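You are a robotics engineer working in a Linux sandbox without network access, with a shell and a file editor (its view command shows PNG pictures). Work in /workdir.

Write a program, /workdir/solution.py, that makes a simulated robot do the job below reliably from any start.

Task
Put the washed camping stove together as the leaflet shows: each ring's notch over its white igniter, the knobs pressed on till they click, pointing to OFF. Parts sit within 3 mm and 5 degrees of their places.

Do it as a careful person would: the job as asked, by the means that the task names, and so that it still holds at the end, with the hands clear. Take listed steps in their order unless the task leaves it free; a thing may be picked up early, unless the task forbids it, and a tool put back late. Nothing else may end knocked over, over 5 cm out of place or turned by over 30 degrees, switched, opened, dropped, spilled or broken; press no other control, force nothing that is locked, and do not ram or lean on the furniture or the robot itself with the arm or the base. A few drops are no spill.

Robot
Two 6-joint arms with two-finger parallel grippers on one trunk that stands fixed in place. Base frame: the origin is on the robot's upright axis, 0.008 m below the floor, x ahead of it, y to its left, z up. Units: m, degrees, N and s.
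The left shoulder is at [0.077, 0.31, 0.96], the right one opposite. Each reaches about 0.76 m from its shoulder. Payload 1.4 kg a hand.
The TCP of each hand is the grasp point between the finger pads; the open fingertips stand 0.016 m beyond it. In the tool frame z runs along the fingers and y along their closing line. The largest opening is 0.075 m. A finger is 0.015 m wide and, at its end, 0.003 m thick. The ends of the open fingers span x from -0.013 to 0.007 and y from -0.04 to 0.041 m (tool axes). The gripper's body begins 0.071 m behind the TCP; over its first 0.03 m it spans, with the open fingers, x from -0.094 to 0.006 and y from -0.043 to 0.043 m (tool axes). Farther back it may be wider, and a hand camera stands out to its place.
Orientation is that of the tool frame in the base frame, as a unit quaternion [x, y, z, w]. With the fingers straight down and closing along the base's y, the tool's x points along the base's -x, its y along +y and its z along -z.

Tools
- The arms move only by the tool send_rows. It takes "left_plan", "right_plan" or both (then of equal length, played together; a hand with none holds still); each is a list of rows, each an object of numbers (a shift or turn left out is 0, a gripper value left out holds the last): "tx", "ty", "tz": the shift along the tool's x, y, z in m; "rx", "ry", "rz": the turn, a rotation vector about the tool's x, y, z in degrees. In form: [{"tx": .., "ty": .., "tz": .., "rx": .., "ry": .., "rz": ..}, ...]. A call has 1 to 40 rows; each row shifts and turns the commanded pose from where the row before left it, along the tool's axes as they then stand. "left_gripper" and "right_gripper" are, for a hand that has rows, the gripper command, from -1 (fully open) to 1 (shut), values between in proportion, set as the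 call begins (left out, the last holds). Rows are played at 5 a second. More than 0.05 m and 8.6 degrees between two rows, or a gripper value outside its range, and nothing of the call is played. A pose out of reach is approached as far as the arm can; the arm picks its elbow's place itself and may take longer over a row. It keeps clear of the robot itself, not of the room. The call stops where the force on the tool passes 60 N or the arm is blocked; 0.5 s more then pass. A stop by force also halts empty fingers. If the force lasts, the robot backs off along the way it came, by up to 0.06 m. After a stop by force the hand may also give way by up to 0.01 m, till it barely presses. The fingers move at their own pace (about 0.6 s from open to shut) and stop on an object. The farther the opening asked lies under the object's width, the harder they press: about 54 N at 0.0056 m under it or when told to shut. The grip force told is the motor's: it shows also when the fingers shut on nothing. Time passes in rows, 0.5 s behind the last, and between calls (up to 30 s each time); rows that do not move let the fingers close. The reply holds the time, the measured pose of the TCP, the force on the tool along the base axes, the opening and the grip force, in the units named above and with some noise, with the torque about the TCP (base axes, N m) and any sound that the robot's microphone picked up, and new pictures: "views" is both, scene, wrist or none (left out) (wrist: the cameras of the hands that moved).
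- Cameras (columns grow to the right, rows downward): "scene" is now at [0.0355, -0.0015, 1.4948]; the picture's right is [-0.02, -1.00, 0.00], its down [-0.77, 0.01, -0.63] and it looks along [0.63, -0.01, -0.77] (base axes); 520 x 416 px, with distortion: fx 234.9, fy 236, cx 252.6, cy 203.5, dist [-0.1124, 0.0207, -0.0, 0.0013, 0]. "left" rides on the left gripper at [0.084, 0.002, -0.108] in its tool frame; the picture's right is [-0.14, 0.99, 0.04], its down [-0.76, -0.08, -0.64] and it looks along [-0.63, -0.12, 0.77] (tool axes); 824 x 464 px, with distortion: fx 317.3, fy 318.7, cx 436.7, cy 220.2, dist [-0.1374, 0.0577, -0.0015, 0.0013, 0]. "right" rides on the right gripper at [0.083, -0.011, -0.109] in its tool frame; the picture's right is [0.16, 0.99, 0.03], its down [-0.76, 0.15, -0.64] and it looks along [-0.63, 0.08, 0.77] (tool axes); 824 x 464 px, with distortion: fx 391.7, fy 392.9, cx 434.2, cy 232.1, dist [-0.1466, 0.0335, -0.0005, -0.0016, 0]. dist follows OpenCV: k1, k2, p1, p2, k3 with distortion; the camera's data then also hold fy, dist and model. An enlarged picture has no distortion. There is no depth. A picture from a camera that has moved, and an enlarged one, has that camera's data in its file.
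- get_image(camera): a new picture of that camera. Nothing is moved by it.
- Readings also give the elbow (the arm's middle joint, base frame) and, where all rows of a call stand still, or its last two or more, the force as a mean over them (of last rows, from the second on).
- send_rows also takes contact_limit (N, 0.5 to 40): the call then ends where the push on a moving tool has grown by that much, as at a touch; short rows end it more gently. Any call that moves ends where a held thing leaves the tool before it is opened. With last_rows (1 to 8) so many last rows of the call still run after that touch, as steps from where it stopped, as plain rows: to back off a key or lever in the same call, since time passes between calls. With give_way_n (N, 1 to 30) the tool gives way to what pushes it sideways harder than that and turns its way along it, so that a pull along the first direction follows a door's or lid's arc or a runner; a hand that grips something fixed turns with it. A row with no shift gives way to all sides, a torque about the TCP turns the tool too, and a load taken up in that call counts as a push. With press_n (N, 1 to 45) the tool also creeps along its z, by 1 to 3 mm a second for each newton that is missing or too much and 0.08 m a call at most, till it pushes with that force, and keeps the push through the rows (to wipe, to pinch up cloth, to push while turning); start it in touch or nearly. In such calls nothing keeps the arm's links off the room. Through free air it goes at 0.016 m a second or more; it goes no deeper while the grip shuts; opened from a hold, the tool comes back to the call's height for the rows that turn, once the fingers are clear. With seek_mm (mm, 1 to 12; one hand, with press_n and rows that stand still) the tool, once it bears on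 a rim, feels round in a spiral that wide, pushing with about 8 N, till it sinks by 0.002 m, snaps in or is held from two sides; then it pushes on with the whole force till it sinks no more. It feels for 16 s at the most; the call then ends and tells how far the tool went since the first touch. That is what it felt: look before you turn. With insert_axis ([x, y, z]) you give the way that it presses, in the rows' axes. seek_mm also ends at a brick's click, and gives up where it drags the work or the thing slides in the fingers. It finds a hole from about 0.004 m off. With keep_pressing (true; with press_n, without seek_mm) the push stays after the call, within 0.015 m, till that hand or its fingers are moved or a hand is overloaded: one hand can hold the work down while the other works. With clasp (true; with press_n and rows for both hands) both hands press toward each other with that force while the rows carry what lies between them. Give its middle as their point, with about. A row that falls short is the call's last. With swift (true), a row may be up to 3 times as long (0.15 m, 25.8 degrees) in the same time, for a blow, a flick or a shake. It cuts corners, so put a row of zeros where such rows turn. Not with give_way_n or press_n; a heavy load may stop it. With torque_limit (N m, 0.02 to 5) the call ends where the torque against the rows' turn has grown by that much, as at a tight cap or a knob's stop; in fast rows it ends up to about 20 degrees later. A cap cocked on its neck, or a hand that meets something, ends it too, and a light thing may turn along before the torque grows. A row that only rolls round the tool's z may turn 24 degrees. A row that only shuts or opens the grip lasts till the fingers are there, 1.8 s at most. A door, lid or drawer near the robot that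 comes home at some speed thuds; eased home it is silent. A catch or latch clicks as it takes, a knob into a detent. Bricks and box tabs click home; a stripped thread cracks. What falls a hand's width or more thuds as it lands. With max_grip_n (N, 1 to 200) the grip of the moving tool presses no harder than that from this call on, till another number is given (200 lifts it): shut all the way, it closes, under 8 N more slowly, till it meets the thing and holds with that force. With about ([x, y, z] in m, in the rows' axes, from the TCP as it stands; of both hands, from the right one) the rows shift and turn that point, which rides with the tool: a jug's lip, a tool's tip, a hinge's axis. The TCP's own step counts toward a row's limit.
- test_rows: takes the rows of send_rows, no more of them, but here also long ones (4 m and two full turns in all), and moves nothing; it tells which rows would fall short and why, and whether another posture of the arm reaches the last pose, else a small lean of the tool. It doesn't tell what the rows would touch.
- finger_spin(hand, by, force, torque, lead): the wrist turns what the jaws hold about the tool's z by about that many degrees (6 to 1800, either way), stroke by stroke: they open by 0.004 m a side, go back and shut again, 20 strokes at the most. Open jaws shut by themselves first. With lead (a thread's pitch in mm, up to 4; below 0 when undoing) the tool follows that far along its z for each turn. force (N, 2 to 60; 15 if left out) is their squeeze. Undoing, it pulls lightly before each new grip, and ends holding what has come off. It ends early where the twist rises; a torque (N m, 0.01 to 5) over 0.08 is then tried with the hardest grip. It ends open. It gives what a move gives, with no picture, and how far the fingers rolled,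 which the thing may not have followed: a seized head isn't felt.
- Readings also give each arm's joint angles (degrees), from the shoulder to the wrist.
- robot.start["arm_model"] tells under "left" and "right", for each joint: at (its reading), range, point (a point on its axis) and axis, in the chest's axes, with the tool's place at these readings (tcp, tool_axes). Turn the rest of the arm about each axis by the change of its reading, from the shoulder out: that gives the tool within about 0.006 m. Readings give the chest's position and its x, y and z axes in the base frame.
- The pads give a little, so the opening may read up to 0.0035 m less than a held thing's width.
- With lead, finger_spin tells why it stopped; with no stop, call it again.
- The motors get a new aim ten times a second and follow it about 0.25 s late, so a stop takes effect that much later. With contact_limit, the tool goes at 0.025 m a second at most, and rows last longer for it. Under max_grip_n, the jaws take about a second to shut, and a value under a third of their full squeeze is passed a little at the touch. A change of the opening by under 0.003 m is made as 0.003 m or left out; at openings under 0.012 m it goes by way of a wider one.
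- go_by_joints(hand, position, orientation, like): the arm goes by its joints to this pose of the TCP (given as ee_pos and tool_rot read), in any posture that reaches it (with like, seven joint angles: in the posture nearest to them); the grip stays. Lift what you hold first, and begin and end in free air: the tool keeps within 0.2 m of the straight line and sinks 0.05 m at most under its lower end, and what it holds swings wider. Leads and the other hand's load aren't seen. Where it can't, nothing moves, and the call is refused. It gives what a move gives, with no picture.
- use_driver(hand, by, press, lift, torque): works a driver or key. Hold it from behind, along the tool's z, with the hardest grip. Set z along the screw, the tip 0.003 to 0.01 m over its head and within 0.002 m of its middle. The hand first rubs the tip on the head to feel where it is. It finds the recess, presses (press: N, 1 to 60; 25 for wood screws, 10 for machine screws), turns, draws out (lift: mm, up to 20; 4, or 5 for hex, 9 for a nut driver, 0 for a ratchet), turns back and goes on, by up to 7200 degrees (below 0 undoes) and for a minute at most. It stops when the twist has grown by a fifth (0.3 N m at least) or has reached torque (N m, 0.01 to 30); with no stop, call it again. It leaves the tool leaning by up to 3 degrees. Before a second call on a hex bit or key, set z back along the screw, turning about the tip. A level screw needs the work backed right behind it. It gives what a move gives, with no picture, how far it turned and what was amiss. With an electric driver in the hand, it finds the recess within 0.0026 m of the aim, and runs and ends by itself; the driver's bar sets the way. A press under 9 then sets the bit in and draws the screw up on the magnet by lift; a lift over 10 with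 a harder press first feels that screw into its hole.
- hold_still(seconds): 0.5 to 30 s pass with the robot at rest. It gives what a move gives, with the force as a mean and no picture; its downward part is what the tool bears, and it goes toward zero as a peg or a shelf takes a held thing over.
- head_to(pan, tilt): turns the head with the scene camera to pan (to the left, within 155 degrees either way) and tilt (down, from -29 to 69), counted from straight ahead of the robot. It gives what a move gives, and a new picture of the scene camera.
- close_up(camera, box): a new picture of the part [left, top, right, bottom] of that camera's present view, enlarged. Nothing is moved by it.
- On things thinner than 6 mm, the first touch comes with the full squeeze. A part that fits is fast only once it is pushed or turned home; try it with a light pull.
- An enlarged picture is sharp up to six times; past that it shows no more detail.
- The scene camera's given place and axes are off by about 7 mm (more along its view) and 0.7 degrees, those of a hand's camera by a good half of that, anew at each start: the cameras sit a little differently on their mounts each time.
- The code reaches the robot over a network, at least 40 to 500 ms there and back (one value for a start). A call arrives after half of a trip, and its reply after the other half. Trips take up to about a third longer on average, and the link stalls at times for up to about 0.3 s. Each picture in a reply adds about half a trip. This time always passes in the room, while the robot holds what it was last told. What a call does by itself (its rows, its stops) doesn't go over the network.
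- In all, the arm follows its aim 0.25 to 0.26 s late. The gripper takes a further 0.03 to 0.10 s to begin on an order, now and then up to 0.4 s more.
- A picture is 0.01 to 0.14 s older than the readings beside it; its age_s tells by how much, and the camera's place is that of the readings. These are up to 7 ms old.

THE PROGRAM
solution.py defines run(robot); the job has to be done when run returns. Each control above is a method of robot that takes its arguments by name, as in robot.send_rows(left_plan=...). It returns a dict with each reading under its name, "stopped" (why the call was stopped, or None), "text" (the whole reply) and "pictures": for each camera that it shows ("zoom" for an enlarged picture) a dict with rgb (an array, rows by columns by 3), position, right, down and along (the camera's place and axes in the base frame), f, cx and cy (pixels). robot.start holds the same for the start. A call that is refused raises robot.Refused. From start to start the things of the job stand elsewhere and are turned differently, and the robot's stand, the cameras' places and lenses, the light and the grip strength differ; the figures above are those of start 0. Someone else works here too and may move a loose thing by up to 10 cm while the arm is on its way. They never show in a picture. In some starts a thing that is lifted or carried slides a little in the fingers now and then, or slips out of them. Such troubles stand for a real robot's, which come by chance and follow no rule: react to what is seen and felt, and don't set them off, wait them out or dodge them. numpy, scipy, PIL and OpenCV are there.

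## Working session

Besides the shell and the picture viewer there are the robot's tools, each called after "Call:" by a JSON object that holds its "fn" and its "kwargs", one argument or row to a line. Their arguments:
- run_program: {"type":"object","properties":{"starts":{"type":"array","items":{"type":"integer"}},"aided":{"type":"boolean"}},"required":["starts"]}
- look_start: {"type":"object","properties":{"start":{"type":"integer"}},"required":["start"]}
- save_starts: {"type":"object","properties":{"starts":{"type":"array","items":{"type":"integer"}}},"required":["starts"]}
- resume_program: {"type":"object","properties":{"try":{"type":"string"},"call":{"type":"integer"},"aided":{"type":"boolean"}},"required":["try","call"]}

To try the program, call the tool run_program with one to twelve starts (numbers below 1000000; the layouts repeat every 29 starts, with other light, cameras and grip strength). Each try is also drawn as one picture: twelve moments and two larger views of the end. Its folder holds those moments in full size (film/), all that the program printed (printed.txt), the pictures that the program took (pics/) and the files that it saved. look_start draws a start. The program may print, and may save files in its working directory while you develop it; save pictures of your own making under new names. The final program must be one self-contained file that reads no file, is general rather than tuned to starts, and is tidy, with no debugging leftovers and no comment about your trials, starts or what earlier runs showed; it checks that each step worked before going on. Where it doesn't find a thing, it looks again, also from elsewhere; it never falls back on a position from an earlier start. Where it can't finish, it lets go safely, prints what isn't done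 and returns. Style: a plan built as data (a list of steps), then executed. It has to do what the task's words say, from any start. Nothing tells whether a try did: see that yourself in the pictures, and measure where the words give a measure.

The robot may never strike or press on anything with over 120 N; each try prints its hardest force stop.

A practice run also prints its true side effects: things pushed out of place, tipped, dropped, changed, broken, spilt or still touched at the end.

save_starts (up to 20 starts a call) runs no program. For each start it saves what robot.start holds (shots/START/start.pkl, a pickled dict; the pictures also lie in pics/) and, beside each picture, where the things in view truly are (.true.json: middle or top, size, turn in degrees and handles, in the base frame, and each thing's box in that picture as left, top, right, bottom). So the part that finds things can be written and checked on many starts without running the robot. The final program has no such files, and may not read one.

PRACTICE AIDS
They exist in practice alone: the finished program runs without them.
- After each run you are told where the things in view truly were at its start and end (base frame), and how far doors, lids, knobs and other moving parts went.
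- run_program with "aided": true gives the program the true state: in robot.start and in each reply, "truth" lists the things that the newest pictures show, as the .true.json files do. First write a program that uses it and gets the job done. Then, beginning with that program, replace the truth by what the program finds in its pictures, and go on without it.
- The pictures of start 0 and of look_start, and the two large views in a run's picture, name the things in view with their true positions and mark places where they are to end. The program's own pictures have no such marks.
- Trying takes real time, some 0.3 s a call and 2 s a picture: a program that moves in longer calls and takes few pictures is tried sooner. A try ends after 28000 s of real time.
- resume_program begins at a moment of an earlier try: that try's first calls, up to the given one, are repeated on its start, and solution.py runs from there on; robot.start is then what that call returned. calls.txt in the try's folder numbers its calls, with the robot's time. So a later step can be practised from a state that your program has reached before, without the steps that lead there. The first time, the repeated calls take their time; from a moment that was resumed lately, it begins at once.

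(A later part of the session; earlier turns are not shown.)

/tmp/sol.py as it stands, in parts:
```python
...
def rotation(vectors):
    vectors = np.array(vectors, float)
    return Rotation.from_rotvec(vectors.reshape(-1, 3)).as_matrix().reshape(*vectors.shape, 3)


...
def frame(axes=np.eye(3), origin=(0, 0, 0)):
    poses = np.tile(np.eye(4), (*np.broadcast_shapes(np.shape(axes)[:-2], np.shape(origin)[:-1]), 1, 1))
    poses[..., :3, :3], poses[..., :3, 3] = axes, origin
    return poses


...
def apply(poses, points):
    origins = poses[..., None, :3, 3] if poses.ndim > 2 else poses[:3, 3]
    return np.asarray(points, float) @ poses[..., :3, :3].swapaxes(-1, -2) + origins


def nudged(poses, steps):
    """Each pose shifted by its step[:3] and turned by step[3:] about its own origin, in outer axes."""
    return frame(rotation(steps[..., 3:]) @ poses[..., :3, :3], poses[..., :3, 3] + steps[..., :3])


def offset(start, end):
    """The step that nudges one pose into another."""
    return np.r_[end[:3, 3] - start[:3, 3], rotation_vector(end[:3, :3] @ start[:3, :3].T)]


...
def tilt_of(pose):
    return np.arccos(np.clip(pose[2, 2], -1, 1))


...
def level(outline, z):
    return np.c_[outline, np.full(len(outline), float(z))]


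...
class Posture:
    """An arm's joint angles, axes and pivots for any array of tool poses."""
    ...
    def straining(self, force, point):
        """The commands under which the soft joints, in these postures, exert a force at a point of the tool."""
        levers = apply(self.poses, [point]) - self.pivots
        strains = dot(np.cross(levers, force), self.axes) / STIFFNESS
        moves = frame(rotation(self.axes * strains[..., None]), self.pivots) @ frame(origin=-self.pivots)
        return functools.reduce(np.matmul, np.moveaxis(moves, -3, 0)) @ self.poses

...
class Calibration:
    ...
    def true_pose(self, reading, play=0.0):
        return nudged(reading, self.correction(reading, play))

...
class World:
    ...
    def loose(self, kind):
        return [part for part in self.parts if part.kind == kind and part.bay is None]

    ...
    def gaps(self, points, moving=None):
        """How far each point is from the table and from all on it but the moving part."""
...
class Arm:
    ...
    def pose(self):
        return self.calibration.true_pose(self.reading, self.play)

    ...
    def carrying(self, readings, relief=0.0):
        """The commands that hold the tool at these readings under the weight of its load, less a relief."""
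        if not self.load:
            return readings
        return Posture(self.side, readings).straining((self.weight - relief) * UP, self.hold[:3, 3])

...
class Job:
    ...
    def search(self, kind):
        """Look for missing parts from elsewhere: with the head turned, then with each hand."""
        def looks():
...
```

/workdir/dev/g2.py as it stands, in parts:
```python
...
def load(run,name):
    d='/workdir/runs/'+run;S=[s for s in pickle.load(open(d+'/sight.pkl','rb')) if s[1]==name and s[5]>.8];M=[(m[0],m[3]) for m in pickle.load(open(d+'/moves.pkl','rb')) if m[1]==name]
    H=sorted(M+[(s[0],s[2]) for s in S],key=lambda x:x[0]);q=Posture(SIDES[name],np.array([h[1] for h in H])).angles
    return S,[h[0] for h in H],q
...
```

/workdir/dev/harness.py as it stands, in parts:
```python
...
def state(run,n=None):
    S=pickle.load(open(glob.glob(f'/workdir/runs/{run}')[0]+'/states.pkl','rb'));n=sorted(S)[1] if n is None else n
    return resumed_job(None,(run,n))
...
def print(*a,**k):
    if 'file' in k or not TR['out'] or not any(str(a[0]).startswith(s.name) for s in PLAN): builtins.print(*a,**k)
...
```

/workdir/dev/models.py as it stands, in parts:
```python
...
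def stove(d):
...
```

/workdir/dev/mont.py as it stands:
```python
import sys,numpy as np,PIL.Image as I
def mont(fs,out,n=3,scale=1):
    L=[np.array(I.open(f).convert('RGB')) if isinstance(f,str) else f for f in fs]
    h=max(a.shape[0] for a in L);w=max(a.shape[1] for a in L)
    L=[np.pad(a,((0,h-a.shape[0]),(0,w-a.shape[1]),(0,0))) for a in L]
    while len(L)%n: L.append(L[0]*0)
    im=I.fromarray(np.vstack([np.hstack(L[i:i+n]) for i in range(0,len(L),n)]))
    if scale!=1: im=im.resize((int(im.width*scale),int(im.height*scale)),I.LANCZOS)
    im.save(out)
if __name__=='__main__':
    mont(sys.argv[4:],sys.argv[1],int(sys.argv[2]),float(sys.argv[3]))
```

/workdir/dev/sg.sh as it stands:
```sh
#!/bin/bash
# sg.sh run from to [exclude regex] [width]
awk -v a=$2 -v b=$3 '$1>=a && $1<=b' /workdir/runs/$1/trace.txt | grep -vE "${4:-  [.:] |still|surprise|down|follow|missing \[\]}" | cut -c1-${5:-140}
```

```bash
cd /workdir; dev/sg.sh 025_start5 392 500 "  [:] |still|surprise|follow|missing \[\]|lead" 170
```

```text
394 margin 0.003
394 leg support 1 left lean 27 w 8.1 open 20 head -0 from [0.5  0.65] to [0.62 0.22] last True
395   . L 19 lag (2.8 1.1 -3.4 0.1 -0.5 -0.7) F [-2. -1. -0.] w 0.0207 {'left_gripper': 0.46397436402949277}  
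396 stove L [sh 1.00 q 0.88 n 46] (-9.7 8.9 3.0 -0.0 0.2 -0.3)
396 spot support [sh 0.90 q 0.86 n 159] moved (-1.1 -0.7 1.3 -0.1 0.1 -0.0) truth-est [ 0.  -0.3 -1.7] yaw 0.1 tilt 0/0.2
397   . L 4 lag (-0.7 -1.8 -6.5 -0.3 0.1 -0.5) F [-1. -1. -0.] w 0.0207   
398 stove L [sh 1.00 q 0.87 n 46] (-6.4 9.1 2.9 -0.1 0.4 -0.3)
398 spot support [sh 0.90 q 0.84 n 160] moved (-0.1 -0.1 0.1 -0.0 0.0 -0.0) truth-est [ 0.1 -0.2 -1.7] yaw 0.1 tilt 0/0.2
399   . L 2 lag (-0.5 -1.6 -6.9 -0.5 0.2 -0.2) F [-1. -1.  0.] w 0.0207   
400   . L 1 lag (-0.1 -2.8 -7.4 -0.8 0.2 -0.0) F [2. 2. 0.] w 0.0207   
401   . L 2 lag (-0.7 -3.1 -7.1 -0.7 0.1 0.0) F [1. 0. 1.] w 0.0207   
401 down (0.2 0.7 8.2 0.2 0.0 -0.2) 0.007113
402   . L 2 lag (0.1 -2.3 -5.8 -0.6 0.1 0.0) F [-3. -2. -0.] w 0.0207   
402 down (-0.8 -0.8 -1.3 0.1 0.0 -0.2) 0.005802
403   . L 1 lag (0.5 -2.7 -5.8 -0.6 0.1 -0.1) F [ 0. -2. -0.] w 0.0085 {'left_gripper': 1.0}  
403 width 0.0085 0.008101
404   . L 8 lag (18.4 9.9 38.6 3.0 -5.3 -0.1) F [ 0.  0. -8.] w 0.0085   
405   . L 4 lag (31.6 20.4 54.1 5.7 -9.3 -0.3) F [ -2.  -2. -10.] w 0.0085   
406   . L 3 lag (36.8 23.8 61.8 6.9 -11.0 -0.9) F [ -3.  -2. -10.] w 0.0085   
407 stove L [sh 0.98 q 0.86 n 51] (-11.3 3.9 1.4 -0.2 0.7 0.6)
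407 hold support [sh 0.88 q 0.83 n 135] moved (-1.4 -0.4 -0.7 -0.3 1.2 -0.2) truth-est [ 0.  -0.2 -1.4] yaw -0.3 tilt 4/3.3
408   . L 23 lag (27.9 0.5 41.0 -0.2 -9.1 1.2) F [ 5. -1. -7.] w 0.0085   
409 stove L [sh 0.73 q 0.65 n 166] (-1.6 -1.2 -1.2 0.1 0.4 -0.3)
409 hold support [sh 0.90 q 0.84 n 140] moved (-4.9 -1.2 -4.3 -1.3 5.9 0.0) truth-est [ 0.8  0.1 -1.5] yaw -0.2 tilt 8/7.9
410   . L 2 lag (31.6 0.8 45.1 -0.3 -10.0 1.4) F [ 4. -2. -7.] w 0.0085   
411   . L 1 lag (35.3 1.3 45.3 -0.9 -10.4 1.7) F [-3.  0. -6.] w 0.0085   
412   . L 1 lag (38.6 1.9 45.1 -1.3 -10.9 1.9) F [-4.  0. -7.] w 0.0085   
413   . L 1 lag (37.9 1.7 44.5 -1.1 -10.9 1.8) F [-2. -0. -8.] w 0.0085   
414   . L 1 lag (37.2 2.5 44.2 -0.9 -10.8 2.0) F [-1. -2. -6.] w 0.0085   
415   . L 1 lag (36.5 3.3 44.3 -0.7 -10.8 2.1) F [ 0. -1. -7.] w 0.0085   
416 stove L [sh 0.88 q 0.77 n 147] (-0.3 0.2 -0.1 0.0 0.1 -0.1)
416 hold support [sh 0.84 q 0.77 n 132] moved (-0.0 0.2 -0.1 0.2 0.1 0.0) truth-est [ 0.9  0.4 -1.9] yaw 0.2 tilt 0/0.1
417   . L 1 lag (35.0 3.1 41.7 -0.8 -10.2 2.0) F [ 4. -2. -5.] w 0.0085   
417 down (1.5 0.3 10.9 0.1 -0.5 -0.0) -0.003425
418   . L 1 lag (33.8 3.4 40.3 -0.9 -9.7 1.9) F [ 1. -1. -4.] w 0.0085   
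418 down (1.4 1.1 9.5 0.2 -1.0 0.3) -0.001715
419   . L 1 lag (32.3 2.4 37.7 -1.0 -9.3 2.0) F [ 1. -2. -4.] w 0.0085   
419 down (1.4 1.1 9.2 0.3 -1.4 0.2) 0.00127
420   . L 1 lag (31.1 1.6 36.1 -1.5 -9.0 1.8) F [ 2. -2. -3.] w 0.0085   
420 down (1.2 0.7 7.9 0.8 -1.7 0.3) 0.003024
421   . L 1 lag (29.9 1.1 33.6 -1.6 -8.6 1.8) F [ 1. -2. -3.] w 0.0085   
421 down (1.2 0.5 7.5 0.9 -2.1 0.4) 0.005782
422   . L 1 lag (28.6 0.7 31.4 -1.8 -8.4 1.7) F [ 1. -2. -1.] w 0.0085   
422 down (1.2 0.4 6.8 1.1 -2.3 0.4) 0.008157
423   . L 1 lag (27.6 0.5 29.3 -2.0 -7.8 1.6) F [ 2. -2. -2.] w 0.0085   
423 down (0.9 0.2 6.0 1.3 -2.9 0.5) 0.01064
424   . L 1 lag (26.4 0.6 26.7 -2.0 -7.5 1.6) F [ 1. -2. -2.] w 0.0085   
424 down (1.1 -0.1 5.7 1.2 -3.2 0.5) 0.01358
425   . L 26 lag (27.1 -2.1 33.0 -2.0 -7.9 1.3) F [ 1. -2. -5.] w 0.0085   
425 seek (0.5 1.9 8.8 2.6 -2.6 -0.3)
426   . L 1 lag (28.9 -2.3 30.5 -1.9 -8.0 1.3) F [ 0. -1. -5.] w 0.0085   
426 down (-1.9 -0.4 5.4 2.5 -2.5 -0.3) 0.008791
427 stove L [sh 0.84 q 0.73 n 138] (0.0 -1.1 0.3 0.1 0.0 -0.2)
427 hold support [sh 0.86 q 0.79 n 132] moved (-0.9 0.4 -0.8 0.5 1.2 0.0) truth-est [ 1.3 -0.3 -1.6] yaw -0.5 tilt 3/3.4
427 foot 0.01335 (-0.4 0.7 7.6 3.0 -1.4 -0.5)
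428   . L 3 lag (30.2 -2.6 40.9 -1.6 -8.7 1.4) F [-1.  0. -7.] w 0.0085   
429   . L 1 lag (30.8 -1.6 40.4 -1.7 -9.1 1.5) F [-4.  1. -8.] w 0.0085   
430   . L 1 lag (31.2 -1.0 40.0 -1.9 -9.3 1.6) F [-1. -1. -5.] w 0.0085   
431 stove L [sh 0.92 q 0.82 n 150] (0.1 0.9 -0.3 0.0 0.1 0.0)
431 hold support [sh 0.90 q 0.82 n 140] moved (-0.0 -0.1 -0.2 -0.2 0.1 -0.0) truth-est [ 0.9  0.5 -1.9] yaw 0.1 tilt 1/0.3
432   . L 1 lag (31.7 -1.6 37.3 -1.9 -9.3 1.6) F [ 1. -1. -5.] w 0.0085   
432 down (-0.2 0.6 11.2 -0.0 0.3 -0.1) 0.0009645
433   . L 1 lag (31.7 -2.1 34.3 -1.8 -9.3 1.5) F [-1. -1. -5.] w 0.0085   
433 down (-0.0 0.6 11.2 -0.0 0.3 0.1) 0.003976
434   . L 1 lag (30.6 -2.8 32.1 -2.0 -8.8 1.3) F [ 0. -0. -3.] w 0.0085   
434 down (1.2 1.1 10.5 0.1 -0.1 0.3) 0.006626
435   . L 1 lag (29.1 -3.8 30.0 -2.4 -8.3 1.3) F [ 1. -1. -2.] w 0.0085   
435 down (1.6 2.0 9.8 0.5 -0.7 0.4) 0.009141
436   . L 1 lag (27.4 -5.0 28.6 -2.8 -7.8 1.2) F [ 0. -2. -2.] w 0.0085   
436 down (1.6 1.1 8.3 0.9 -1.1 0.4) 0.01086
437   . L 1 lag (25.9 -5.6 26.6 -3.0 -7.5 1.2) F [ 1. -2. -2.] w 0.0085   
437 down (1.4 0.6 7.4 1.0 -1.4 0.5) 0.01308
438   . L 1 lag (24.5 -5.7 24.9 -3.0 -7.2 1.2) F [ 0. -2. -1.] w 0.0085   
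438 down (1.4 0.1 6.2 1.1 -1.8 0.5) 0.01506
439   . L 1 lag (22.9 -5.6 22.3 -2.9 -6.9 1.2) F [ 3. -2. -1.] w 0.0087   
439 down (1.5 -0.2 5.9 1.0 -2.1 0.5) 0.01791
440   . L 27 lag (26.2 -3.3 31.5 -2.2 -7.8 1.1) F [ 1. -1. -3.] w 0.0085   
440 seek (0.4 3.0 9.4 2.5 -1.5 -0.1)
441   . L 1 lag (26.8 -4.2 29.1 -2.3 -7.7 1.0) F [ 3. -3. -2.] w 0.0085   
441 down (-0.6 0.9 7.0 2.6 -1.6 -0.1) 0.01045
442 stove L [sh 0.86 q 0.75 n 138] (-0.2 -1.2 0.2 0.1 0.0 -0.1)
442 hold support [sh 0.88 q 0.79 n 136] moved (-1.2 -0.1 -1.2 -0.1 1.5 0.0) truth-est [ 1.1 -0.3 -1.8] yaw 0.3 tilt 2/2.5
442 foot 0.01158 (-0.7 1.4 7.8 2.4 -0.2 -0.3)
443   . L 4 lag (30.0 -3.2 42.5 -2.0 -8.8 1.2) F [ 2. -2. -6.] w 0.0085   
444   . L 1 lag (30.3 -3.0 42.4 -2.5 -9.0 1.5) F [-3. -0. -7.] w 0.0085   
445 stove L [sh 0.91 q 0.80 n 140] (-0.1 1.3 -0.4 0.0 0.0 0.1)
445 hold support [sh 0.89 q 0.81 n 138] moved (-0.0 -0.1 -0.1 -0.2 0.0 -0.0) truth-est [ 0.8 -0.  -1.3] yaw 0.2 tilt 1/0.5
446   . L 1 lag (30.6 -4.0 41.7 -2.8 -9.1 1.7) F [ 1. -2. -6.] w 0.0085   
447   . L 1 lag (30.7 -4.9 41.7 -2.9 -9.2 1.6) F [ 1.  0. -6.] w 0.0085   
448   . L 1 lag (30.6 -5.8 40.9 -2.5 -9.0 1.1) F [ 3. -1. -5.] w 0.0085   
449   . L 1 lag (30.4 -5.7 39.1 -2.7 -8.9 1.1) F [ 1. -2. -2.] w 0.0085   
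449 down (0.3 1.3 10.6 -0.3 -0.3 0.6) 0.000778
450   . L 1 lag (29.8 -6.8 36.1 -2.7 -8.9 0.9) F [ 2. -0. -4.] w 0.0085   
450 down (0.7 1.6 10.6 -0.2 -0.3 0.8) 0.003794
451   . L 1 lag (29.2 -7.9 34.0 -2.9 -8.4 1.0) F [ 2. -2. -3.] w 0.0085   
451 down (0.5 1.1 9.8 -0.0 -0.8 0.8) 0.006241
452   . L 1 lag (28.8 -8.5 31.6 -3.1 -8.4 0.8) F [-0. -1. -2.] w 0.0085   
452 down (0.4 0.6 9.3 0.2 -0.9 0.9) 0.008643
453   . L 26 lag (29.3 -3.1 33.0 -2.1 -8.4 1.2) F [ 2. -2. -4.] w 0.0085   
453 seek (-4.3 2.4 9.5 1.6 0.3 0.3)
454   . L 1 lag (32.9 -4.1 30.8 -2.1 -8.4 1.1) F [-4.  0. -3.] w 0.0085   
454 down (-3.6 0.8 8.6 1.6 0.3 0.4) 0.007996
455   . L 1 lag (31.8 -5.3 28.4 -2.2 -8.0 1.1) F [-2. -0. -6.] w 0.0085   
455 down (0.9 0.4 8.1 1.7 -0.1 0.3) 0.0111
456 stove L [sh 0.88 q 0.78 n 139] (-0.3 -0.8 0.4 0.0 0.0 -0.1)
456 hold support [sh 0.89 q 0.81 n 136] moved (-0.2 0.0 -0.2 -0.0 0.2 0.1) truth-est [ 0.9  0.3 -1.7] yaw -0.4 tilt 2/1.7
456 foot 0.01112 (0.3 1.5 8.7 1.7 0.1 0.4)
457   . L 4 lag (30.3 -3.7 42.5 -1.9 -9.1 1.1) F [ 1. -1. -5.] w 0.0085   
458   . L 1 lag (31.0 -3.7 42.2 -2.6 -9.2 1.3) F [ 2. -1. -6.] w 0.0085   
459 stove L [sh 0.91 q 0.80 n 142] (-0.1 0.6 -0.6 0.0 0.1 0.0)
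459 hold support [sh 0.88 q 0.81 n 135] moved (0.0 -0.0 -0.0 -0.1 0.0 -0.0) truth-est [ 0.9 -0.1 -2.1] yaw 0.2 tilt 1/0.7
460   . L 1 lag (31.3 -4.6 41.6 -2.8 -9.1 1.4) F [ 1.  1. -6.] w 0.0085   
461   . L 1 lag (31.6 -5.2 39.2 -2.8 -9.2 1.4) F [ 1. -0. -5.] w 0.0085   
461 down (-0.3 0.6 10.4 0.2 0.0 0.1) 0.0005831
462   . L 1 lag (31.9 -5.8 36.4 -2.8 -9.1 1.5) F [-2. -0. -5.] w 0.0085   
462 down (-0.2 0.7 10.3 0.2 -0.1 -0.0) 0.00349
463   . L 1 lag (31.8 -6.4 33.9 -2.9 -8.9 1.2) F [-2. -0. -4.] w 0.0085   
463 down (0.1 1.1 9.8 0.3 -0.2 0.3) 0.006082
464   . L 1 lag (30.9 -6.2 31.7 -3.0 -8.6 1.1) F [-3.  0. -3.] w 0.0085   
464 down (1.0 1.1 9.1 0.4 -0.6 0.5) 0.008606
465   . L 1 lag (29.9 -7.9 29.3 -3.3 -8.2 1.0) F [ 0. -0. -4.] w 0.0085   
465 down (1.0 1.7 8.6 0.7 -0.9 0.6) 0.01125
466   . L 27 lag (29.0 -3.3 33.9 -2.2 -8.3 1.1) F [ 1. -1. -3.] w 0.0085   
466 seek (-3.7 3.0 8.6 2.2 0.1 0.1)
467   . L 1 lag (32.3 -4.2 31.3 -2.3 -8.4 1.1) F [-3.  1. -4.] w 0.0085   
467 down (-3.3 0.9 7.8 2.2 0.2 0.1) 0.007755
468   . L 1 lag (32.8 -4.8 28.4 -2.2 -8.2 0.9) F [-3.  0. -4.] w 0.0085   
468 down (-0.6 0.5 7.7 2.2 0.0 0.2) 0.01108
469 stove L [sh 0.90 q 0.79 n 138] (-0.2 -1.2 0.6 0.0 -0.0 -0.1)
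469 hold support [sh 0.88 q 0.80 n 135] moved (-0.3 -0.1 -0.3 -0.2 0.3 -0.0) truth-est [ 1.1 -0.  -1.2] yaw 0.1 tilt 2/2.1
469 foot 0.01105 (-0.9 1.0 8.2 2.1 0.2 -0.1)
470   . L 4 lag (30.5 -2.5 42.8 -2.2 -9.1 1.0) F [ 1. -1. -7.] w 0.0085   
470 SETBACK the support does not go into its place
471   . L 6 lag (40.8 -2.5 64.0 -1.5 -12.8 1.6) F [ -0.  -0. -10.] w 0.0085   
472   . L 23 lag (40.1 23.8 51.1 6.7 -11.2 -2.3) F [-0.  1. -9.] w 0.0085   
473   . L 3 lag (39.1 20.9 49.2 5.8 -10.2 -1.8) F [-4. -4. -7.] w 0.0085   
473 down (-0.3 4.1 15.1 -1.4 3.1 1.0) -0.01317
474   . L 1 lag (35.5 17.5 45.4 5.2 -9.5 -1.6) F [-2. -2. -8.] w 0.0085   
474 down (3.6 3.2 13.1 -0.9 2.3 0.8) -0.008462
475   . L 1 lag (30.6 14.1 43.1 4.3 -8.4 -1.6) F [ 2.  3. -7.] w 0.0085   
475 down (4.8 3.3 9.8 0.1 1.2 0.7) -0.005053
476   . L 2 lag (26.7 11.4 39.7 3.9 -7.5 -1.8) F [ 1.  2. -6.] w 0.0085   
476 down (4.5 1.8 7.4 0.5 0.4 0.8) -0.001112
477   . L 1 lag (23.3 10.2 36.3 3.6 -6.7 -1.6) F [ 0.  2. -5.] w 0.0085   
477 down (4.0 0.4 4.9 0.8 -0.4 0.5) 0.002671
478   . L 1 lag (20.5 10.5 33.3 3.4 -5.9 -1.5) F [-0.  3. -5.] w 0.0085   
478 down (2.7 -0.4 3.2 1.0 -1.2 0.4) 0.006073
479   . L 1 lag (18.8 10.3 30.6 3.4 -5.7 -1.5) F [ 2.  2. -2.] w 0.0085   
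479 down (1.7 0.2 2.7 1.0 -1.5 0.5) 0.008812
480   . L 2 lag (1.7 -0.4 1.1 0.1 -0.2 -0.2) F [ 0. -0.  0.] w 0.0085   
481   . L 1 lag (1.0 0.3 0.9 0.0 -0.5 -0.2) F [-0.  0.  0.] w 0.0166 {'left_gripper': 0.5599999999999999}  
482   . L 6 lag (2.2 0.1 2.2 0.3 -0.2 -0.0) F [0. 1. 0.] w 0.0166   
483   . L 19 lag (-2.2 0.9 -0.8 0.2 0.1 0.5) F [-0. -0. -1.] w 0.0166   
499 missing ['small cap', 'medium cap', 'small ring', 'medium ring']
```

```bash
cd /workdir/dev; cat > tt.py <<'E'
# tt.py run regex : truth changes over time
import pickle,sys,re,numpy as np,glob
L=pickle.load(open(glob.glob(f'/workdir/runs/{sys.argv[1]}')[0]+'/log.pkl','rb'));a,b=map(int,sys.argv[3:5]) if len(sys.argv)>3 else (0,10**6)
last={}
for i,l in enumerate(L):
    for t in l[2].get('truth') or []:
        if re.search(sys.argv[2],t['name']):
            v=np.r_[np.array(t['centre'])*1e3,t['yaw'],t['tilt']];S=last.setdefault(t['name'],[])
            if not any(abs(v-u).max()<1.5 for u in S[-(3 if 'burner' not in t['name'] else 1):]):
                S.append(v)
                if a<=i<=b: print(i,l[0],t['name'],v.round(1))
E
python tt.py 025_start5 "small|medium" 250 420 | tail -40
```

```text
270 send_rows medium burner cap [ 349.  494.  774. -176.    0.]
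273 send_rows medium burner cap [ 579.  390.  858. -132.    1.]
276 send_rows medium burner cap [ 580.  391.  852. -131.    0.]
277 send_rows medium burner cap [ 580.  390.  845. -132.    0.]
278 send_rows medium burner cap [ 579.  388.  838. -132.    0.]
279 send_rows medium burner cap [ 578.  389.  832. -132.    0.]
280 send_rows medium burner cap [ 579.  391.  833. -132.    0.]
287 send_rows medium burner cap [ 579.  390.  830. -132.    0.]
289 send_rows medium burner cap [ 581.  390.  829. -132.    1.]
290 send_rows medium burner cap [ 579.  390.  825. -132.    1.]
291 send_rows medium burner cap [ 581.  390.  825. -132.    1.]
314 send_rows small burner cap [408.   2. 771.  77.   1.]
315 send_rows small burner cap [413.  -3. 777.  77.   0.]
318 send_rows small burner cap [620. 228. 862.  77.   2.]
321 send_rows small burner cap [621. 228. 854.  77.   1.]
322 send_rows small burner cap [618. 226. 843.  77.   0.]
323 send_rows small burner cap [622. 226. 839.  77.   1.]
324 send_rows small burner cap [619. 227. 833.  77.   0.]
330 send_rows small burner cap [620. 226. 830.  77.   1.]
331 send_rows small burner cap [620. 226. 828.  77.   1.]
332 send_rows small burner cap [619. 226. 826.  77.   1.]
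333 send_rows small burner cap [621. 226. 825.  77.   1.]
408 send_rows medium burner ring [608. 319. 821. 114. 180.]
408 send_rows medium burner cap [ 607.  319.  808. -178.  180.]
```

```bash
cd /workdir/dev; cat > q1.py <<'E'
from lib import *
run='025_start5';d='/workdir/runs/'+run
j=state(run,394);w=j.world;arm=j.arms[0]
L=pickle.load(open(d+'/log.pkl','rb'));M={m[0]:m for m in pickle.load(open(d+'/moves.pkl','rb'))}
l=next(looks(run,lambda l:l['n']==407));hold=inv(l['tool'])@l['pose']
part=min(w.loose('support'),key=lambda p:norm(p.pose[:3,3]-l['pose'][:3,3]))
arm.load,arm.hold=part,hold
for n in(404,405,406,408,410,415,430):
  arm.command,arm.reading=M[n][2:4]
  for arm.weight in np.arange(1,8,.05):
    if arm.lag>0: break
  print(n,'weight',arm.weight)
c=M[406][2]
for arm.weight in np.arange(1,8,.05):
    if abs(0): break
arm.weight=float(sys.argv[1])
for r in L[408][1]['left_plan']:
    c=c@frame(rotation(np.array([r.get(k,0) for k in('rx','ry','rz')])*DEG),[r.get(k,0) for k in('tx','ty','tz')])
    x=c
    for _ in range(20): x=nudged(x,offset(arm.carrying(x),c))
    P=arm.calibration.true_pose(x)@hold;foot=apply(P,level(part.outline,0)*w.mm)
    print((P[:3,3]*1e3).round(),round(tilt_of(P)/DEG,1),'low',round((foot[:,2].min()-w.stove[2,3])*1e3),'gap',round(w.gaps(foot,part).min()*1e3),(Posture(1,x).angles/DEG).round())
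print([(str(p),p.pose[:3,3]) for p in w.parts if p.kind=='cap'],w.stove[2,3])
E
python q1.py 3.6
```

```text
404 weight 7.650000000000006
405 weight 7.950000000000006
406 weight 7.950000000000006
408 weight 7.550000000000006
410 weight 7.250000000000005
415 weight 6.900000000000006
430 weight 6.150000000000005
[500. 653. 808.] 0.8 low 1 gap 23 [ 43.  51.  61.  47. -16.  28.]
[508. 643. 826.] 0.7 low 18 gap 33 [ 42.  50.  59.  49. -15.  26.]
[516. 633. 843.] 0.6 low 35 gap 50 [ 40.  49.  57.  52. -15.  25.]
[532. 613. 846.] 0.5 low 40 gap 54 [ 37.  49.  57.  51. -14.  22.]
[547. 592. 850.] 0.4 low 44 gap 45 [ 34.  48.  58.  51. -13.  19.]
[561. 570. 854.] 0.5 low 47 gap 48 [ 32.  48.  58.  51. -11.  17.]
[573. 548. 858.] 0.7 low 51 gap 52 [ 29.  47.  58.  50. -10.  14.]
[585. 525. 872.] 0.8 low 65 gap 37 [26. 47. 56. 52. -9. 11.]
[595. 502. 876.] 1.0 low 68 gap 40 [23. 46. 56. 52. -7.  8.]
[604. 478. 880.] 1.2 low 72 gap 44 [20. 46. 56. 52. -6.  6.]
[612. 453. 884.] 1.4 low 75 gap 47 [17. 46. 55. 53. -5.  3.]
[619. 429. 888.] 1.6 low 79 gap 50 [14. 45. 55. 53. -3.  0.]
[625. 404. 881.] 1.8 low 72 gap 44 [11. 45. 57. 51. -2. -3.]
[630. 378. 885.] 2.0 low 76 gap 47 [ 8. 45. 56. 52. -0. -5.]
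[633. 353. 889.] 2.1 low 80 gap 50 [ 5. 45. 56. 53.  1. -8.]
[635. 327. 883.] 2.3 low 73 gap 44 [  2.  45.  57.  51.   3. -11.]
[635. 301. 886.] 2.4 low 77 gap 47 [ -1.  45.  56.  52.   4. -13.]
[634. 276. 890.] 2.6 low 80 gap 51 [ -4.  45.  55.  53.   6. -16.]
[633. 250. 884.] 2.7 low 74 gap 45 [ -7.  45.  56.  52.   7. -19.]
[629. 224. 877.] 2.8 low 67 gap 39 [-10.  46.  57.  51.   9. -22.]
[630. 224. 862.] 2.8 low 52 gap 35 [-10.  46.  60.  48.   9. -22.]
[630. 224. 847.] 2.8 low 37 gap 33 [-10.  46.  63.  45.   9. -22.]
[630. 224. 847.] 2.8 low 37 gap 33 [-10.  46.  63.  45.   9. -22.]
[('small cap', array([0.62, 0.22, 0.82])), ('medium cap', array([0.58, 0.39, 0.82])), ('large cap', array([0.66, 0.06, 0.82]))] 0.8061306121905875
```

```bash
cd /workdir/dev; python q1.py 7 | tail -24|cut -c1-45; cat > q2.py <<'E'
from lib import *
# weights of supports in all runs
for d in sorted(glob.glob('/workdir/runs/02[25]*')):
  M=pickle.load(open(d+'/moves.pkl','rb'));LL=pickle.load(open(d+'/looks.pkl','rb'));o=[]
  for l in LL:
    if l['tag']=='hold' and l['kind']=='support':
      m=[m for m in M if m[0]<l['n']][-1];hold=inv(l['tool'])@l['pose'];P=Posture(SIDES[m[1]],m[3])
      ws=np.arange(0,12,.1);o.append(ws[np.argmin([abs((P.straining(x*UP,hold[:3,3])-m[2])[2,3]) for x in ws])])
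  print(os.path.basename(d),round(LL[0]['scale'],2),np.round(o,1))
E
python q2.py
```

```text
[488. 646. 790.] 3.9 low -23 gap 33 [ 43.  52
[496. 637. 806.] 3.8 low -6 gap 31 [ 42.  51.
[504. 627. 823.] 3.8 low 11 gap 26 [ 40.  51.
[520. 607. 827.] 3.6 low 15 gap 30 [ 37.  50.
[535. 587. 831.] 3.4 low 19 gap 34 [ 34.  49.
[548. 566. 834.] 3.2 low 23 gap 26 [ 32.  49.
[561. 544. 838.] 3.1 low 27 gap 29 [29. 48. 5
[572. 521. 852.] 2.9 low 41 gap 33 [26. 48. 5
[582. 498. 855.] 2.7 low 45 gap 21 [23. 48. 5
[592. 475. 859.] 2.5 low 49 gap 24 [20. 47. 5
[599. 451. 863.] 2.3 low 53 gap 28 [17. 47. 5
[606. 426. 867.] 2.2 low 57 gap 31 [14. 47. 5
[612. 402. 860.] 2.0 low 51 gap 27 [11. 47. 5
[616. 377. 864.] 1.8 low 55 gap 29 [ 8. 46. 5
[619. 352. 868.] 1.6 low 59 gap 32 [ 5. 46. 5
[621. 326. 861.] 1.4 low 53 gap 25 [  2.  46.
[622. 301. 865.] 1.2 low 58 gap 29 [ -1.  46.
[621. 276. 869.] 1.1 low 62 gap 33 [ -4.  47.
[619. 250. 863.] 0.9 low 55 gap 27 [ -7.  47.
[616. 225. 857.] 0.7 low 49 gap 40 [-10.  47.
[616. 225. 842.] 0.7 low 34 gap 34 [-10.  47.
[616. 225. 827.] 0.7 low 19 gap 19 [-10.  48.
[616. 225. 827.] 0.7 low 19 gap 19 [-10.  48.
[('small cap', array([0.62, 0.22, 0.82])), ('
022_start0 0.96 [3.4 2.6 1.9 1.8 3.  1.8 2.3 1.9 3.9 2.6 3.1 2.1]
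022_start1 0.99 [3.7 3.  3.  2.8 5.2 3.4 4.2 3.2 5.1 4.2 4.3 3.9]
022_start21 1.05 [4.1 3.2 3.1 3.2 3.9 2.8 3.1 1.9 2.  1.7 3.8 2.5 2.7 2.7]
022_start24 1.03 [4.6 3.6 4.2 3.9 6.9 5.2 5.2 6.4 5.  4.5 6.3 4.9 4.7 4.6]
022_start27 1.05 [7.3 5.8 5.9 5.7 7.9 6.7 7.2 6.1 7.3 6.1 6.2 4.8 6.6 4.8 6.3 5.7]
022_start3 1.05 []
025_start2 1.08 [ 7.9  6.5  6.6  6.3  6.7  5.8  5.7  5.6 10.3  5.2  5.2  4.2  5.9  5.1  4.   6.   4.7  5.2  6.   4.9]
025_start21 1.05 [3.8 2.6 2.9 2.6 2.9 1.3 1.6 1.4 3.2 2.6 2.6 2.5]
025_start3 1.05 [3.9 3.5 3.1 3.  4.9 7.5 2.2 5.5 3.3 3.7 2.6 3.3 3.3 4.1 3.5 3.2 3.1]
025_start4 0.98 [3.4 1.2 1.8 0.7 2.2 1.6 4.  3.  3.1 3.  4.7 3.6 3.4 3.3]
025_start5 1.08 [11.6  7.7  7.   4.7  6.3  4.5  6.4  4.4  6.4  4.4]
025_start6 1.04 [5.5 4.2 4.3 3.8 3.6 2.9 2.3 1.3 2.8 1.7 3.3 2.8 3.3 2.8]
```

```bash
cd /workdir; dev/sg.sh 025_start3 400 545 "  [:] |still|surprise|follow|missing \[\]|lead|stove|down|margin" 170
```

```text
400   . L 1 lag (-0.1 -0.2 0.2 -0.1 0.1 0.1) F [-0. -1.  0.] w 0.0559 {'left_gripper': -0.49801038340367487}  
401   . L 6 lag (2.0 -0.2 5.2 -0.0 -0.4 0.0) F [-0.  0.  0.] w 0.0559   
402   . L 6 lag (1.6 0.6 -0.0 -0.1 0.0 0.2) F [-1. -0. -1.] w 0.0559   
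404 spot small cap [sh 0.96 q 0.84 n 68] moved (0.9 0.2 0.2 0.0 0.2 0.0) truth-est [-22.   -0.7  -1.6] yaw 0.0 tilt 0/0.2
404 seated small cap (0.9 0.2 0.2 0.0 0.2 0.0) True
405   . L 35 lag (-1.6 -1.1 0.7 -0.1 0.1 0.4) F [-1. -1. -1.] w 0.0559   
409 leg support 1 left lean 34 w 7.9 open 20 head -0 from [0.46 0.54] to [0.67 0.21] last True
410   . L 17 lag (-2.7 -2.6 -3.1 0.1 0.5 0.7) F [0. 0. 1.] w 0.0199 {'left_gripper': 0.46964100296362943}  
411 spot support [sh 0.88 q 0.81 n 159] moved (-1.2 0.9 0.8 -0.0 -0.0 0.1) truth-est [ 8.2 19.7 -0.9] yaw -5.5 tilt 0/0.2
412   . L 4 lag (-2.6 -1.9 -2.6 0.1 0.4 0.5) F [-1.  0.  0.] w 0.0199   
413 spot support [sh 0.87 q 0.80 n 160] moved (0.1 0.1 0.2 0.0 -0.0 0.0) truth-est [ 8.1 19.7 -1.1] yaw -5.5 tilt 0/0.2
414   . L 2 lag (-2.1 -2.8 -2.7 0.1 0.5 0.6) F [-0. -0.  1.] w 0.0199   
415   . L 1 lag (-1.9 -2.3 -0.9 -0.1 0.3 0.5) F [-0.  1.  0.] w 0.0199   
416   . L 2 lag (-2.5 -1.3 -3.1 -0.1 0.5 0.7) F [-0.  0.  1.] w 0.0199   
417   . L 2 lag (-2.5 -0.4 -2.0 -0.1 0.5 0.7) F [-1. -0.  1.] w 0.0199   
418   . L 1 lag (-0.8 -1.5 -2.0 -0.1 0.4 0.2) F [-2. -2.  0.] w 0.0082 {'left_gripper': 1.0} stopped in row 1 (left hand): the force on the tool passed its limit at 60 N 
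418 SETBACK the left arm stopped in row 1 (left hand): the force on the tool passed its limit at 60 N (the readings are from after the stop); the commanded pose is now th
419   . L 1 lag (-0.5 0.7 0.0 -0.0 -0.0 0.1) F [-0. -0.  0.] w 0.0082   
420   . L 1 lag (-0.4 0.7 0.0 -0.0 -0.0 0.1) F [-1.  0.  0.] w 0.0163 {'left_gripper': 0.5680000000000001}  
421   . L 6 lag (1.9 1.4 3.5 0.3 -0.5 0.1) F [-0. -1. -0.] w 0.0163   
422   . L 18 lag (-1.7 0.3 1.0 -0.4 -0.0 0.2) F [-1. -0. -1.] w 0.0163   
426 leg support 0 left lean 40 w 7.9 open 20 head -0 from [0.66 0.6 ] to [0.65 0.38] last True
427   . L 22 lag (0.3 2.4 -1.6 -0.3 -0.1 -0.4) F [-3. -1.  0.] w 0.0202 {'left_gripper': 0.46964100296362943}  
428 spot support [sh 0.94 q 0.88 n 146] moved (-1.7 0.1 1.2 -0.2 0.1 0.1) truth-est [13.9  2.1 -1.1] yaw -5.0 tilt 0/0.1
429   . L 6 lag (-2.2 3.5 -4.0 -0.6 0.1 0.3) F [-5. -2.  1.] w 0.0202   
430 spot support [sh 0.95 q 0.89 n 190] moved (0.1 -0.5 -0.8 -0.1 0.1 -0.0) truth-est [13.7  2.6 -0.3] yaw -5.0 tilt 0/0.1
431   . L 2 lag (-1.8 1.9 -4.5 -0.2 0.3 0.3) F [-1. -2.  0.] w 0.0202   
432   . L 1 lag (-2.3 2.4 -2.5 -0.1 0.1 0.2) F [-6. -2.  1.] w 0.0202   
433   . L 1 lag (-2.0 0.4 -1.2 -0.1 0.1 0.0) F [ 1.  1. -0.] w 0.0202   
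434   . L 1 lag (0.5 0.6 3.9 0.2 -0.5 0.1) F [-4. -3. -1.] w 0.0202   
435   . L 1 lag (0.8 0.4 6.3 0.3 -0.6 0.3) F [-1. -1. -0.] w 0.0202   
436   . L 2 lag (-3.0 -0.7 -5.2 -0.3 0.3 0.2) F [ 1. -0.  0.] w 0.0202   
437   . L 2 lag (-0.5 0.4 0.4 0.0 -0.3 0.2) F [2. 0. 0.] w 0.0202   
438   . L 1 lag (-1.6 -0.8 -4.9 -0.2 0.3 0.1) F [ 2.  0. -1.] w 0.0202   
439   . L 1 lag (-4.0 0.9 -5.7 -0.3 0.4 0.2) F [ 4.  2. -0.] w 0.0202   
440   . L 1 lag (-1.6 1.1 -1.5 -0.1 -0.0 0.1) F [ 1. -0.  0.] w 0.0202   
441   . L 1 lag (-0.6 2.1 0.2 -0.1 0.1 0.3) F [-1. -1. -0.] w 0.0202   
442   . L 1 lag (-2.7 1.3 -3.7 -0.3 0.5 0.4) F [-4. -2.  0.] w 0.0202   
443   . L 1 lag (-3.3 1.2 -3.6 -0.3 0.5 0.4) F [-1. -1. -0.] w 0.0202   
444   . L 1 lag (-3.3 1.1 -3.7 -0.4 0.5 0.5) F [-1. -1.  1.] w 0.0082 {'left_gripper': 1.0}  
444 width 0.0082 0.007888
445   . L 9 lag (19.8 9.9 37.3 2.7 -5.7 -0.2) F [-1. -0. -4.] w 0.0082   
446   . L 2 lag (18.8 9.9 34.9 2.7 -5.9 -0.3) F [ 0.  2. -5.] w 0.0082   
447 hold support [sh 0.94 q 0.89 n 155] moved (-0.7 -0.0 0.4 0.2 -0.1 0.1) truth-est [13.8  2.  -3.1] yaw -5.1 tilt 1/0.1
448   . L 16 lag (20.2 4.4 28.4 0.7 -6.3 0.4) F [ 1.  0. -3.] w 0.0082   
449 hold support [sh 0.91 q 0.84 n 152] moved (0.0 0.0 -0.0 0.0 0.0 0.1) truth-est [-5.9  2.3 -1.7] yaw -5.8 tilt 0/0.5
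450   . L 2 lag (19.3 4.6 24.8 0.5 -5.6 0.3) F [ 3.  1. -4.] w 0.0082   
451   . L 2 lag (20.3 4.5 26.2 0.4 -5.9 0.3) F [ 0. -0. -2.] w 0.0082   
452   . L 2 lag (19.2 3.7 23.8 0.4 -5.6 0.3) F [-3. -1. -4.] w 0.0082   
453   . L 1 lag (18.9 4.3 23.5 0.5 -5.5 0.3) F [ 0.  0. -2.] w 0.0082   
454   . L 1 lag (19.8 2.9 24.2 0.5 -5.5 0.1) F [ 0. -0. -3.] w 0.0082   
455   . L 1 lag (20.5 3.3 24.7 0.6 -5.6 0.2) F [ 0.  0. -4.] w 0.0082   
456 hold support [sh 0.92 q 0.83 n 146] moved (-0.0 -0.1 -0.0 -0.0 0.0 -0.1) truth-est [-5.8  2.7 -1.6] yaw -5.1 tilt 0/0.2
457   . L 1 lag (19.9 1.6 24.3 0.7 -5.4 0.0) F [ 0.  0. -3.] w 0.0082   
458   . L 1 lag (20.4 1.2 26.8 0.6 -5.4 -0.0) F [-4. -0. -4.] w 0.0082   
459   . L 1 lag (20.6 1.6 25.2 0.6 -5.4 0.1) F [ 2.  1. -4.] w 0.0082   
460   . L 1 lag (20.9 2.1 24.7 0.6 -5.5 0.1) F [ 0.  0. -3.] w 0.0082   
461   . L 1 lag (20.6 2.4 24.3 0.6 -5.4 0.1) F [ 5.  1. -3.] w 0.0082   
462   . L 1 lag (20.1 1.9 23.6 0.5 -5.1 -0.1) F [-0. -1. -4.] w 0.0082   
463 hold support [sh 0.82 q 0.74 n 98] moved (0.1 0.0 0.0 -0.0 0.0 0.0) truth-est [-6.4  2.1 -1.2] yaw -5.0 tilt 0/0.2
463 foot 0.0003873 (1.0 -0.3 0.2 -0.0 -0.1 0.0)
464   . L 2 lag (1.2 -0.4 1.6 -0.1 0.1 -0.0) F [-2. -0.  2.] w 0.0082   
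465   . L 1 lag (1.1 -0.1 1.3 -0.1 0.1 -0.0) F [1. 1. 0.] w 0.0202 {'left_gripper': 0.46964100296362943}  
466   . L 6 lag (-0.4 0.4 6.9 0.1 -0.5 0.1) F [-1.  0. -0.] w 0.0202   
467   . L 4 lag (-1.6 0.2 -2.3 -0.1 0.6 -0.0) F [-2. -0.  0.] w 0.0202   
468 spot support [sh 0.73 q 0.67 n 93] moved (0.7 -0.3 0.1 0.1 0.0 0.0) truth-est [-6.1  2.1 -1.1] yaw -5.0 tilt 0/0.0
468 seated support (0.7 -0.3 0.1 0.1 0.0 0.0) True
468 leg support 2 right lean 55 w 7.9 open 34 head -0 from [ 0.77 -0.13] to [0.7  0.05] last True
469   . L 30 lag (-2.4 2.2 1.1 -0.5 0.1 0.4) F [-0. -2. -0.] w 0.0202   
470   . R 38 lag (1.1 -0.6 -3.0 0.1 0.4 0.4) F [-2. -0.  0.] w 0.0336 {'right_gripper': 0.09630766963029613}  
472 spot support [sh 0.92 q 0.84 n 156] moved (-0.6 -0.3 1.7 -0.1 0.0 0.0) truth-est [-48.7  -8.2  -1.9] yaw -4.8 tilt 0/0.3
473   . R 8 lag (3.5 -2.4 -4.1 0.4 0.1 -0.3) F [-1.  0.  0.] w 0.0336   
474 spot support [sh 0.96 q 0.86 n 163] moved (0.7 -1.4 0.4 -0.0 -0.0 -0.1) truth-est [-49.6  -6.9  -2.2] yaw -4.7 tilt 0/0.3
475   . R 2 lag (2.1 -4.0 -4.9 0.2 0.3 -0.3) F [-2. -0. -1.] w 0.0336   
476   . R 1 lag (0.6 -5.0 -5.4 -0.0 0.7 -0.3) F [ 4.  0. -0.] w 0.0336   
477   . R 1 lag (-0.3 -4.3 -4.2 -0.2 0.9 -0.1) F [2. 0. 0.] w 0.0336   
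478   . R 2 lag (-0.1 -3.8 -5.6 -0.3 0.6 -0.1) F [-0.  0.  1.] w 0.0336   
479   . R 2 lag (0.7 -3.5 -4.0 -0.3 0.5 -0.3) F [-2. -0.  1.] w 0.0336   
480   . R 1 lag (2.5 -5.7 -3.8 0.2 0.9 -2.4) F [-2. -3.  1.] w 0.0161 {'right_gripper': 1.0}  
480 width 0.0161 0.007888
480 SETBACK the fingers have not closed squarely on the support
481   . R 1 lag (4.0 -2.2 -0.2 0.8 0.2 -2.1) F [ 0. -2.  3.] w 0.0144   
482   . R 1 lag (4.1 -0.9 0.4 0.1 -0.4 -0.4) F [-1. -0.  0.] w 0.0245 {'right_gripper': 0.3573333333333333}  
483   . R 6 lag (2.5 -1.3 4.8 0.0 -0.0 0.0) F [-0. -0.  0.] w 0.0245   
484   . R 42 lag (10.7 -22.7 1.5 0.1 0.5 -0.4) F [ 1. -1. -1.] w 0.0245   
485   . R 42 lag (3.1 -3.3 2.5 0.2 0.5 -0.4) F [1. 0. 0.] w 0.0245   
489 leg support 1 left lean 34 w 7.9 open 20 head -0 from [0.46 0.54] to [0.67 0.21] last True
490   . L 17 lag (-3.4 -0.6 -0.2 -0.1 0.2 0.1) F [ 1. -0.  1.] w 0.0202 {'left_gripper': 0.46964100296362943}  
491 spot support [sh 0.96 q 0.90 n 180] moved (-0.5 1.0 0.0 0.0 0.0 0.0) truth-est [ 8.5 20.  -1. ] yaw -5.0 tilt 0/0.2
492   . L 4 lag (-3.8 -0.7 -0.6 -0.3 0.5 0.0) F [2. 1. 0.] w 0.0202   
493 spot support [sh 0.91 q 0.86 n 179] moved (-0.0 -0.1 -0.2 -0.0 0.0 -0.0) truth-est [ 8.5 20.1 -0.8] yaw -4.9 tilt 0/0.2
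494   . L 1 lag (-2.9 -0.6 -1.1 -0.3 0.4 -0.0) F [-0.  0.  2.] w 0.0202   
495   . L 2 lag (-3.0 -0.1 -1.6 -0.2 0.1 0.1) F [ 0. -0.  1.] w 0.0202   
496   . L 2 lag (-3.4 -0.2 -1.9 -0.4 0.2 0.0) F [-0.  0.  2.] w 0.0202   
497   . L 1 lag (-3.0 -0.4 -1.5 -0.5 0.4 -0.1) F [ 1. -1.  2.] w 0.0082 {'left_gripper': 1.0}  
497 width 0.0082 0.007888
498   . L 8 lag (18.2 12.2 22.5 2.8 -4.6 0.3) F [-0. -1. -4.] w 0.0082   
499   . L 2 lag (18.6 12.2 24.7 2.9 -5.1 0.2) F [-1. -0. -5.] w 0.0082   
500 hold support [sh 0.96 q 0.89 n 162] moved (0.2 0.1 0.3 0.1 -0.0 0.2) truth-est [ 7.4 18.7 -2.3] yaw -5.1 tilt 1/0.3
501   . L 22 lag (185.7 -308.1 -0.5 -1.1 -1.1 -29.9) F [-2.  0. -0.] w 0  stopped in row 5 (left hand): the held thing left the tool; the commanded pose is now the measur
501 SETBACK the left arm stopped in row 5 (left hand): the held thing left the tool; the commanded pose is now the measured one
502   . L 10 lag (-0.8 1.4 4.5 0.2 -0.5 0.1) F [ 0. -0. -0.] w 0   
503   . L 1 lag (-0.1 0.8 0.0 -0.0 -0.0 0.1) F [2. 1. 0.] w 0   
504   . L 1 lag (-0.2 1.3 0.4 -0.0 -0.1 0.1) F [-1.  0. -0.] w 0.0079 {'left_gripper': 0.7866666666666666}  
505   . L 6 lag (0.6 0.8 4.7 0.2 -0.3 0.2) F [-0.  1.  0.] w 0.0079   
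506   . L 18 lag (-0.1 0.1 1.6 -0.2 -0.1 -0.1) F [ 0. -1. -1.] w 0.0079   
512 leg support 2 right lean 65 w 7.9 open 20 head -0 from [ 0.74 -0.1 ] to [0.7  0.05] last True
513   . R 33 lag (1.9 -1.1 -2.9 0.1 0.7 0.3) F [-2. -0.  0.] w 0.0204 {'right_gripper': 0.46964100296362943}  
515 spot support [sh 0.92 q 0.83 n 160] moved (0.3 -0.1 -0.2 -0.1 -0.0 -0.0) truth-est [-48.1  -9.1  -1.8] yaw -5.6 tilt 0/0.2
516   . R 10 lag (3.8 -7.5 -3.9 0.5 0.7 -0.2) F [-2.  0.  1.] w 0.0204   
517 spot support [sh 0.74 q 0.67 n 109] moved (2.9 0.7 1.7 -0.3 0.1 0.1) truth-est [-50.9 -10.1  -3.6] yaw -5.8 tilt 0/0.3
518   . R 2 lag (2.1 -5.7 -4.0 0.5 0.8 -0.1) F [-6.  1.  1.] w 0.0204   
519   . R 1 lag (0.2 -4.8 -6.7 0.3 1.1 0.0) F [ 0. -1.  0.] w 0.0204   
520   . R 1 lag (1.5 -4.1 -3.1 0.3 0.8 -0.0) F [ 4.  0. -1.] w 0.0204   
521   . R 1 lag (2.4 -3.6 -1.1 0.2 0.5 -0.1) F [-3. -0. -1.] w 0.0204   
522   . R 1 lag (1.7 -3.0 -2.8 0.1 0.5 -0.1) F [ 4. -1. -3.] w 0.0204   
523   . R 2 lag (0.8 -2.5 -7.9 0.1 1.0 -0.2) F [-0.  0.  1.] w 0.0204   
524   . R 2 lag (1.4 -3.2 -4.8 -0.0 0.8 -0.3) F [-6. -1.  1.] w 0.0204   
525   . R 1 lag (1.6 -3.4 -6.5 0.1 0.7 -0.2) F [-1. -0.  1.] w 0.0204   
526   . R 1 lag (2.2 -4.6 -5.6 0.1 0.6 -0.3) F [-1.  0.  0.] w 0.0204   
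527   . R 1 lag (0.9 -3.5 -5.6 0.2 0.8 -0.1) F [-1.  0.  2.] w 0.0082 {'right_gripper': 1.0}  
527 width 0.0082 0.007888
528   . R 9 lag (12.8 3.1 50.5 2.6 -5.5 2.5) F [ 3.  1. -7.] w 0.0082   
529   . R 3 lag (15.9 4.1 66.6 4.3 -7.2 3.6) F [-7.  3. -8.] w 0.0084   
530   . R 3 lag (17.5 3.6 76.0 5.4 -8.5 4.6) F [-4.  2. -7.] w 0.0084   
532 hold support [sh 0.81 q 0.70 n 96] moved (1.5 1.1 -3.1 -4.5 1.5 -0.2) truth-est [-52.5 -10.2  -9.3] yaw -5.3 tilt 7/6.2
533   . R 14 lag (9.9 5.0 31.1 4.4 -3.3 0.9) F [-0. -2. -1.] w 0.0082   
535 hold support [sh 0.84 q 0.80 n 155] moved (-34.9 -1.2 -39.0 -4.1 41.2 2.4) truth-est [-35.9  -3.   -4.9] yaw -4.7 tilt 34/33.1
535 SETBACK the support has slid too far in the fingers
536   . R 11 lag (8.9 -1.9 65.2 6.0 -6.9 -0.7) F [-0. -0. -4.] w 0.0082   
537   . R 17 lag (9.7 -12.5 -8.6 -1.7 -1.2 -1.9) F [-3.  1.  0.] w 0.0082   
538   . R 1 lag (5.1 -3.9 2.9 -0.7 -1.0 -0.5) F [ 4.  0. -1.] w 0.0082   
539   . R 1 lag (4.6 -3.6 3.1 -0.2 -0.3 -0.7) F [ 2. -0. -1.] w 0.0163 {'right_gripper': 0.5680000000000001}  
540   . R 6 lag (3.8 -4.3 6.3 0.2 0.0 0.1) F [ 1. -1. -1.] w 0.0163   
541   . R 39 lag (4.4 -5.0 2.9 0.2 0.4 -0.5) F [-0.  2. -1.] w 0.0163   
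```

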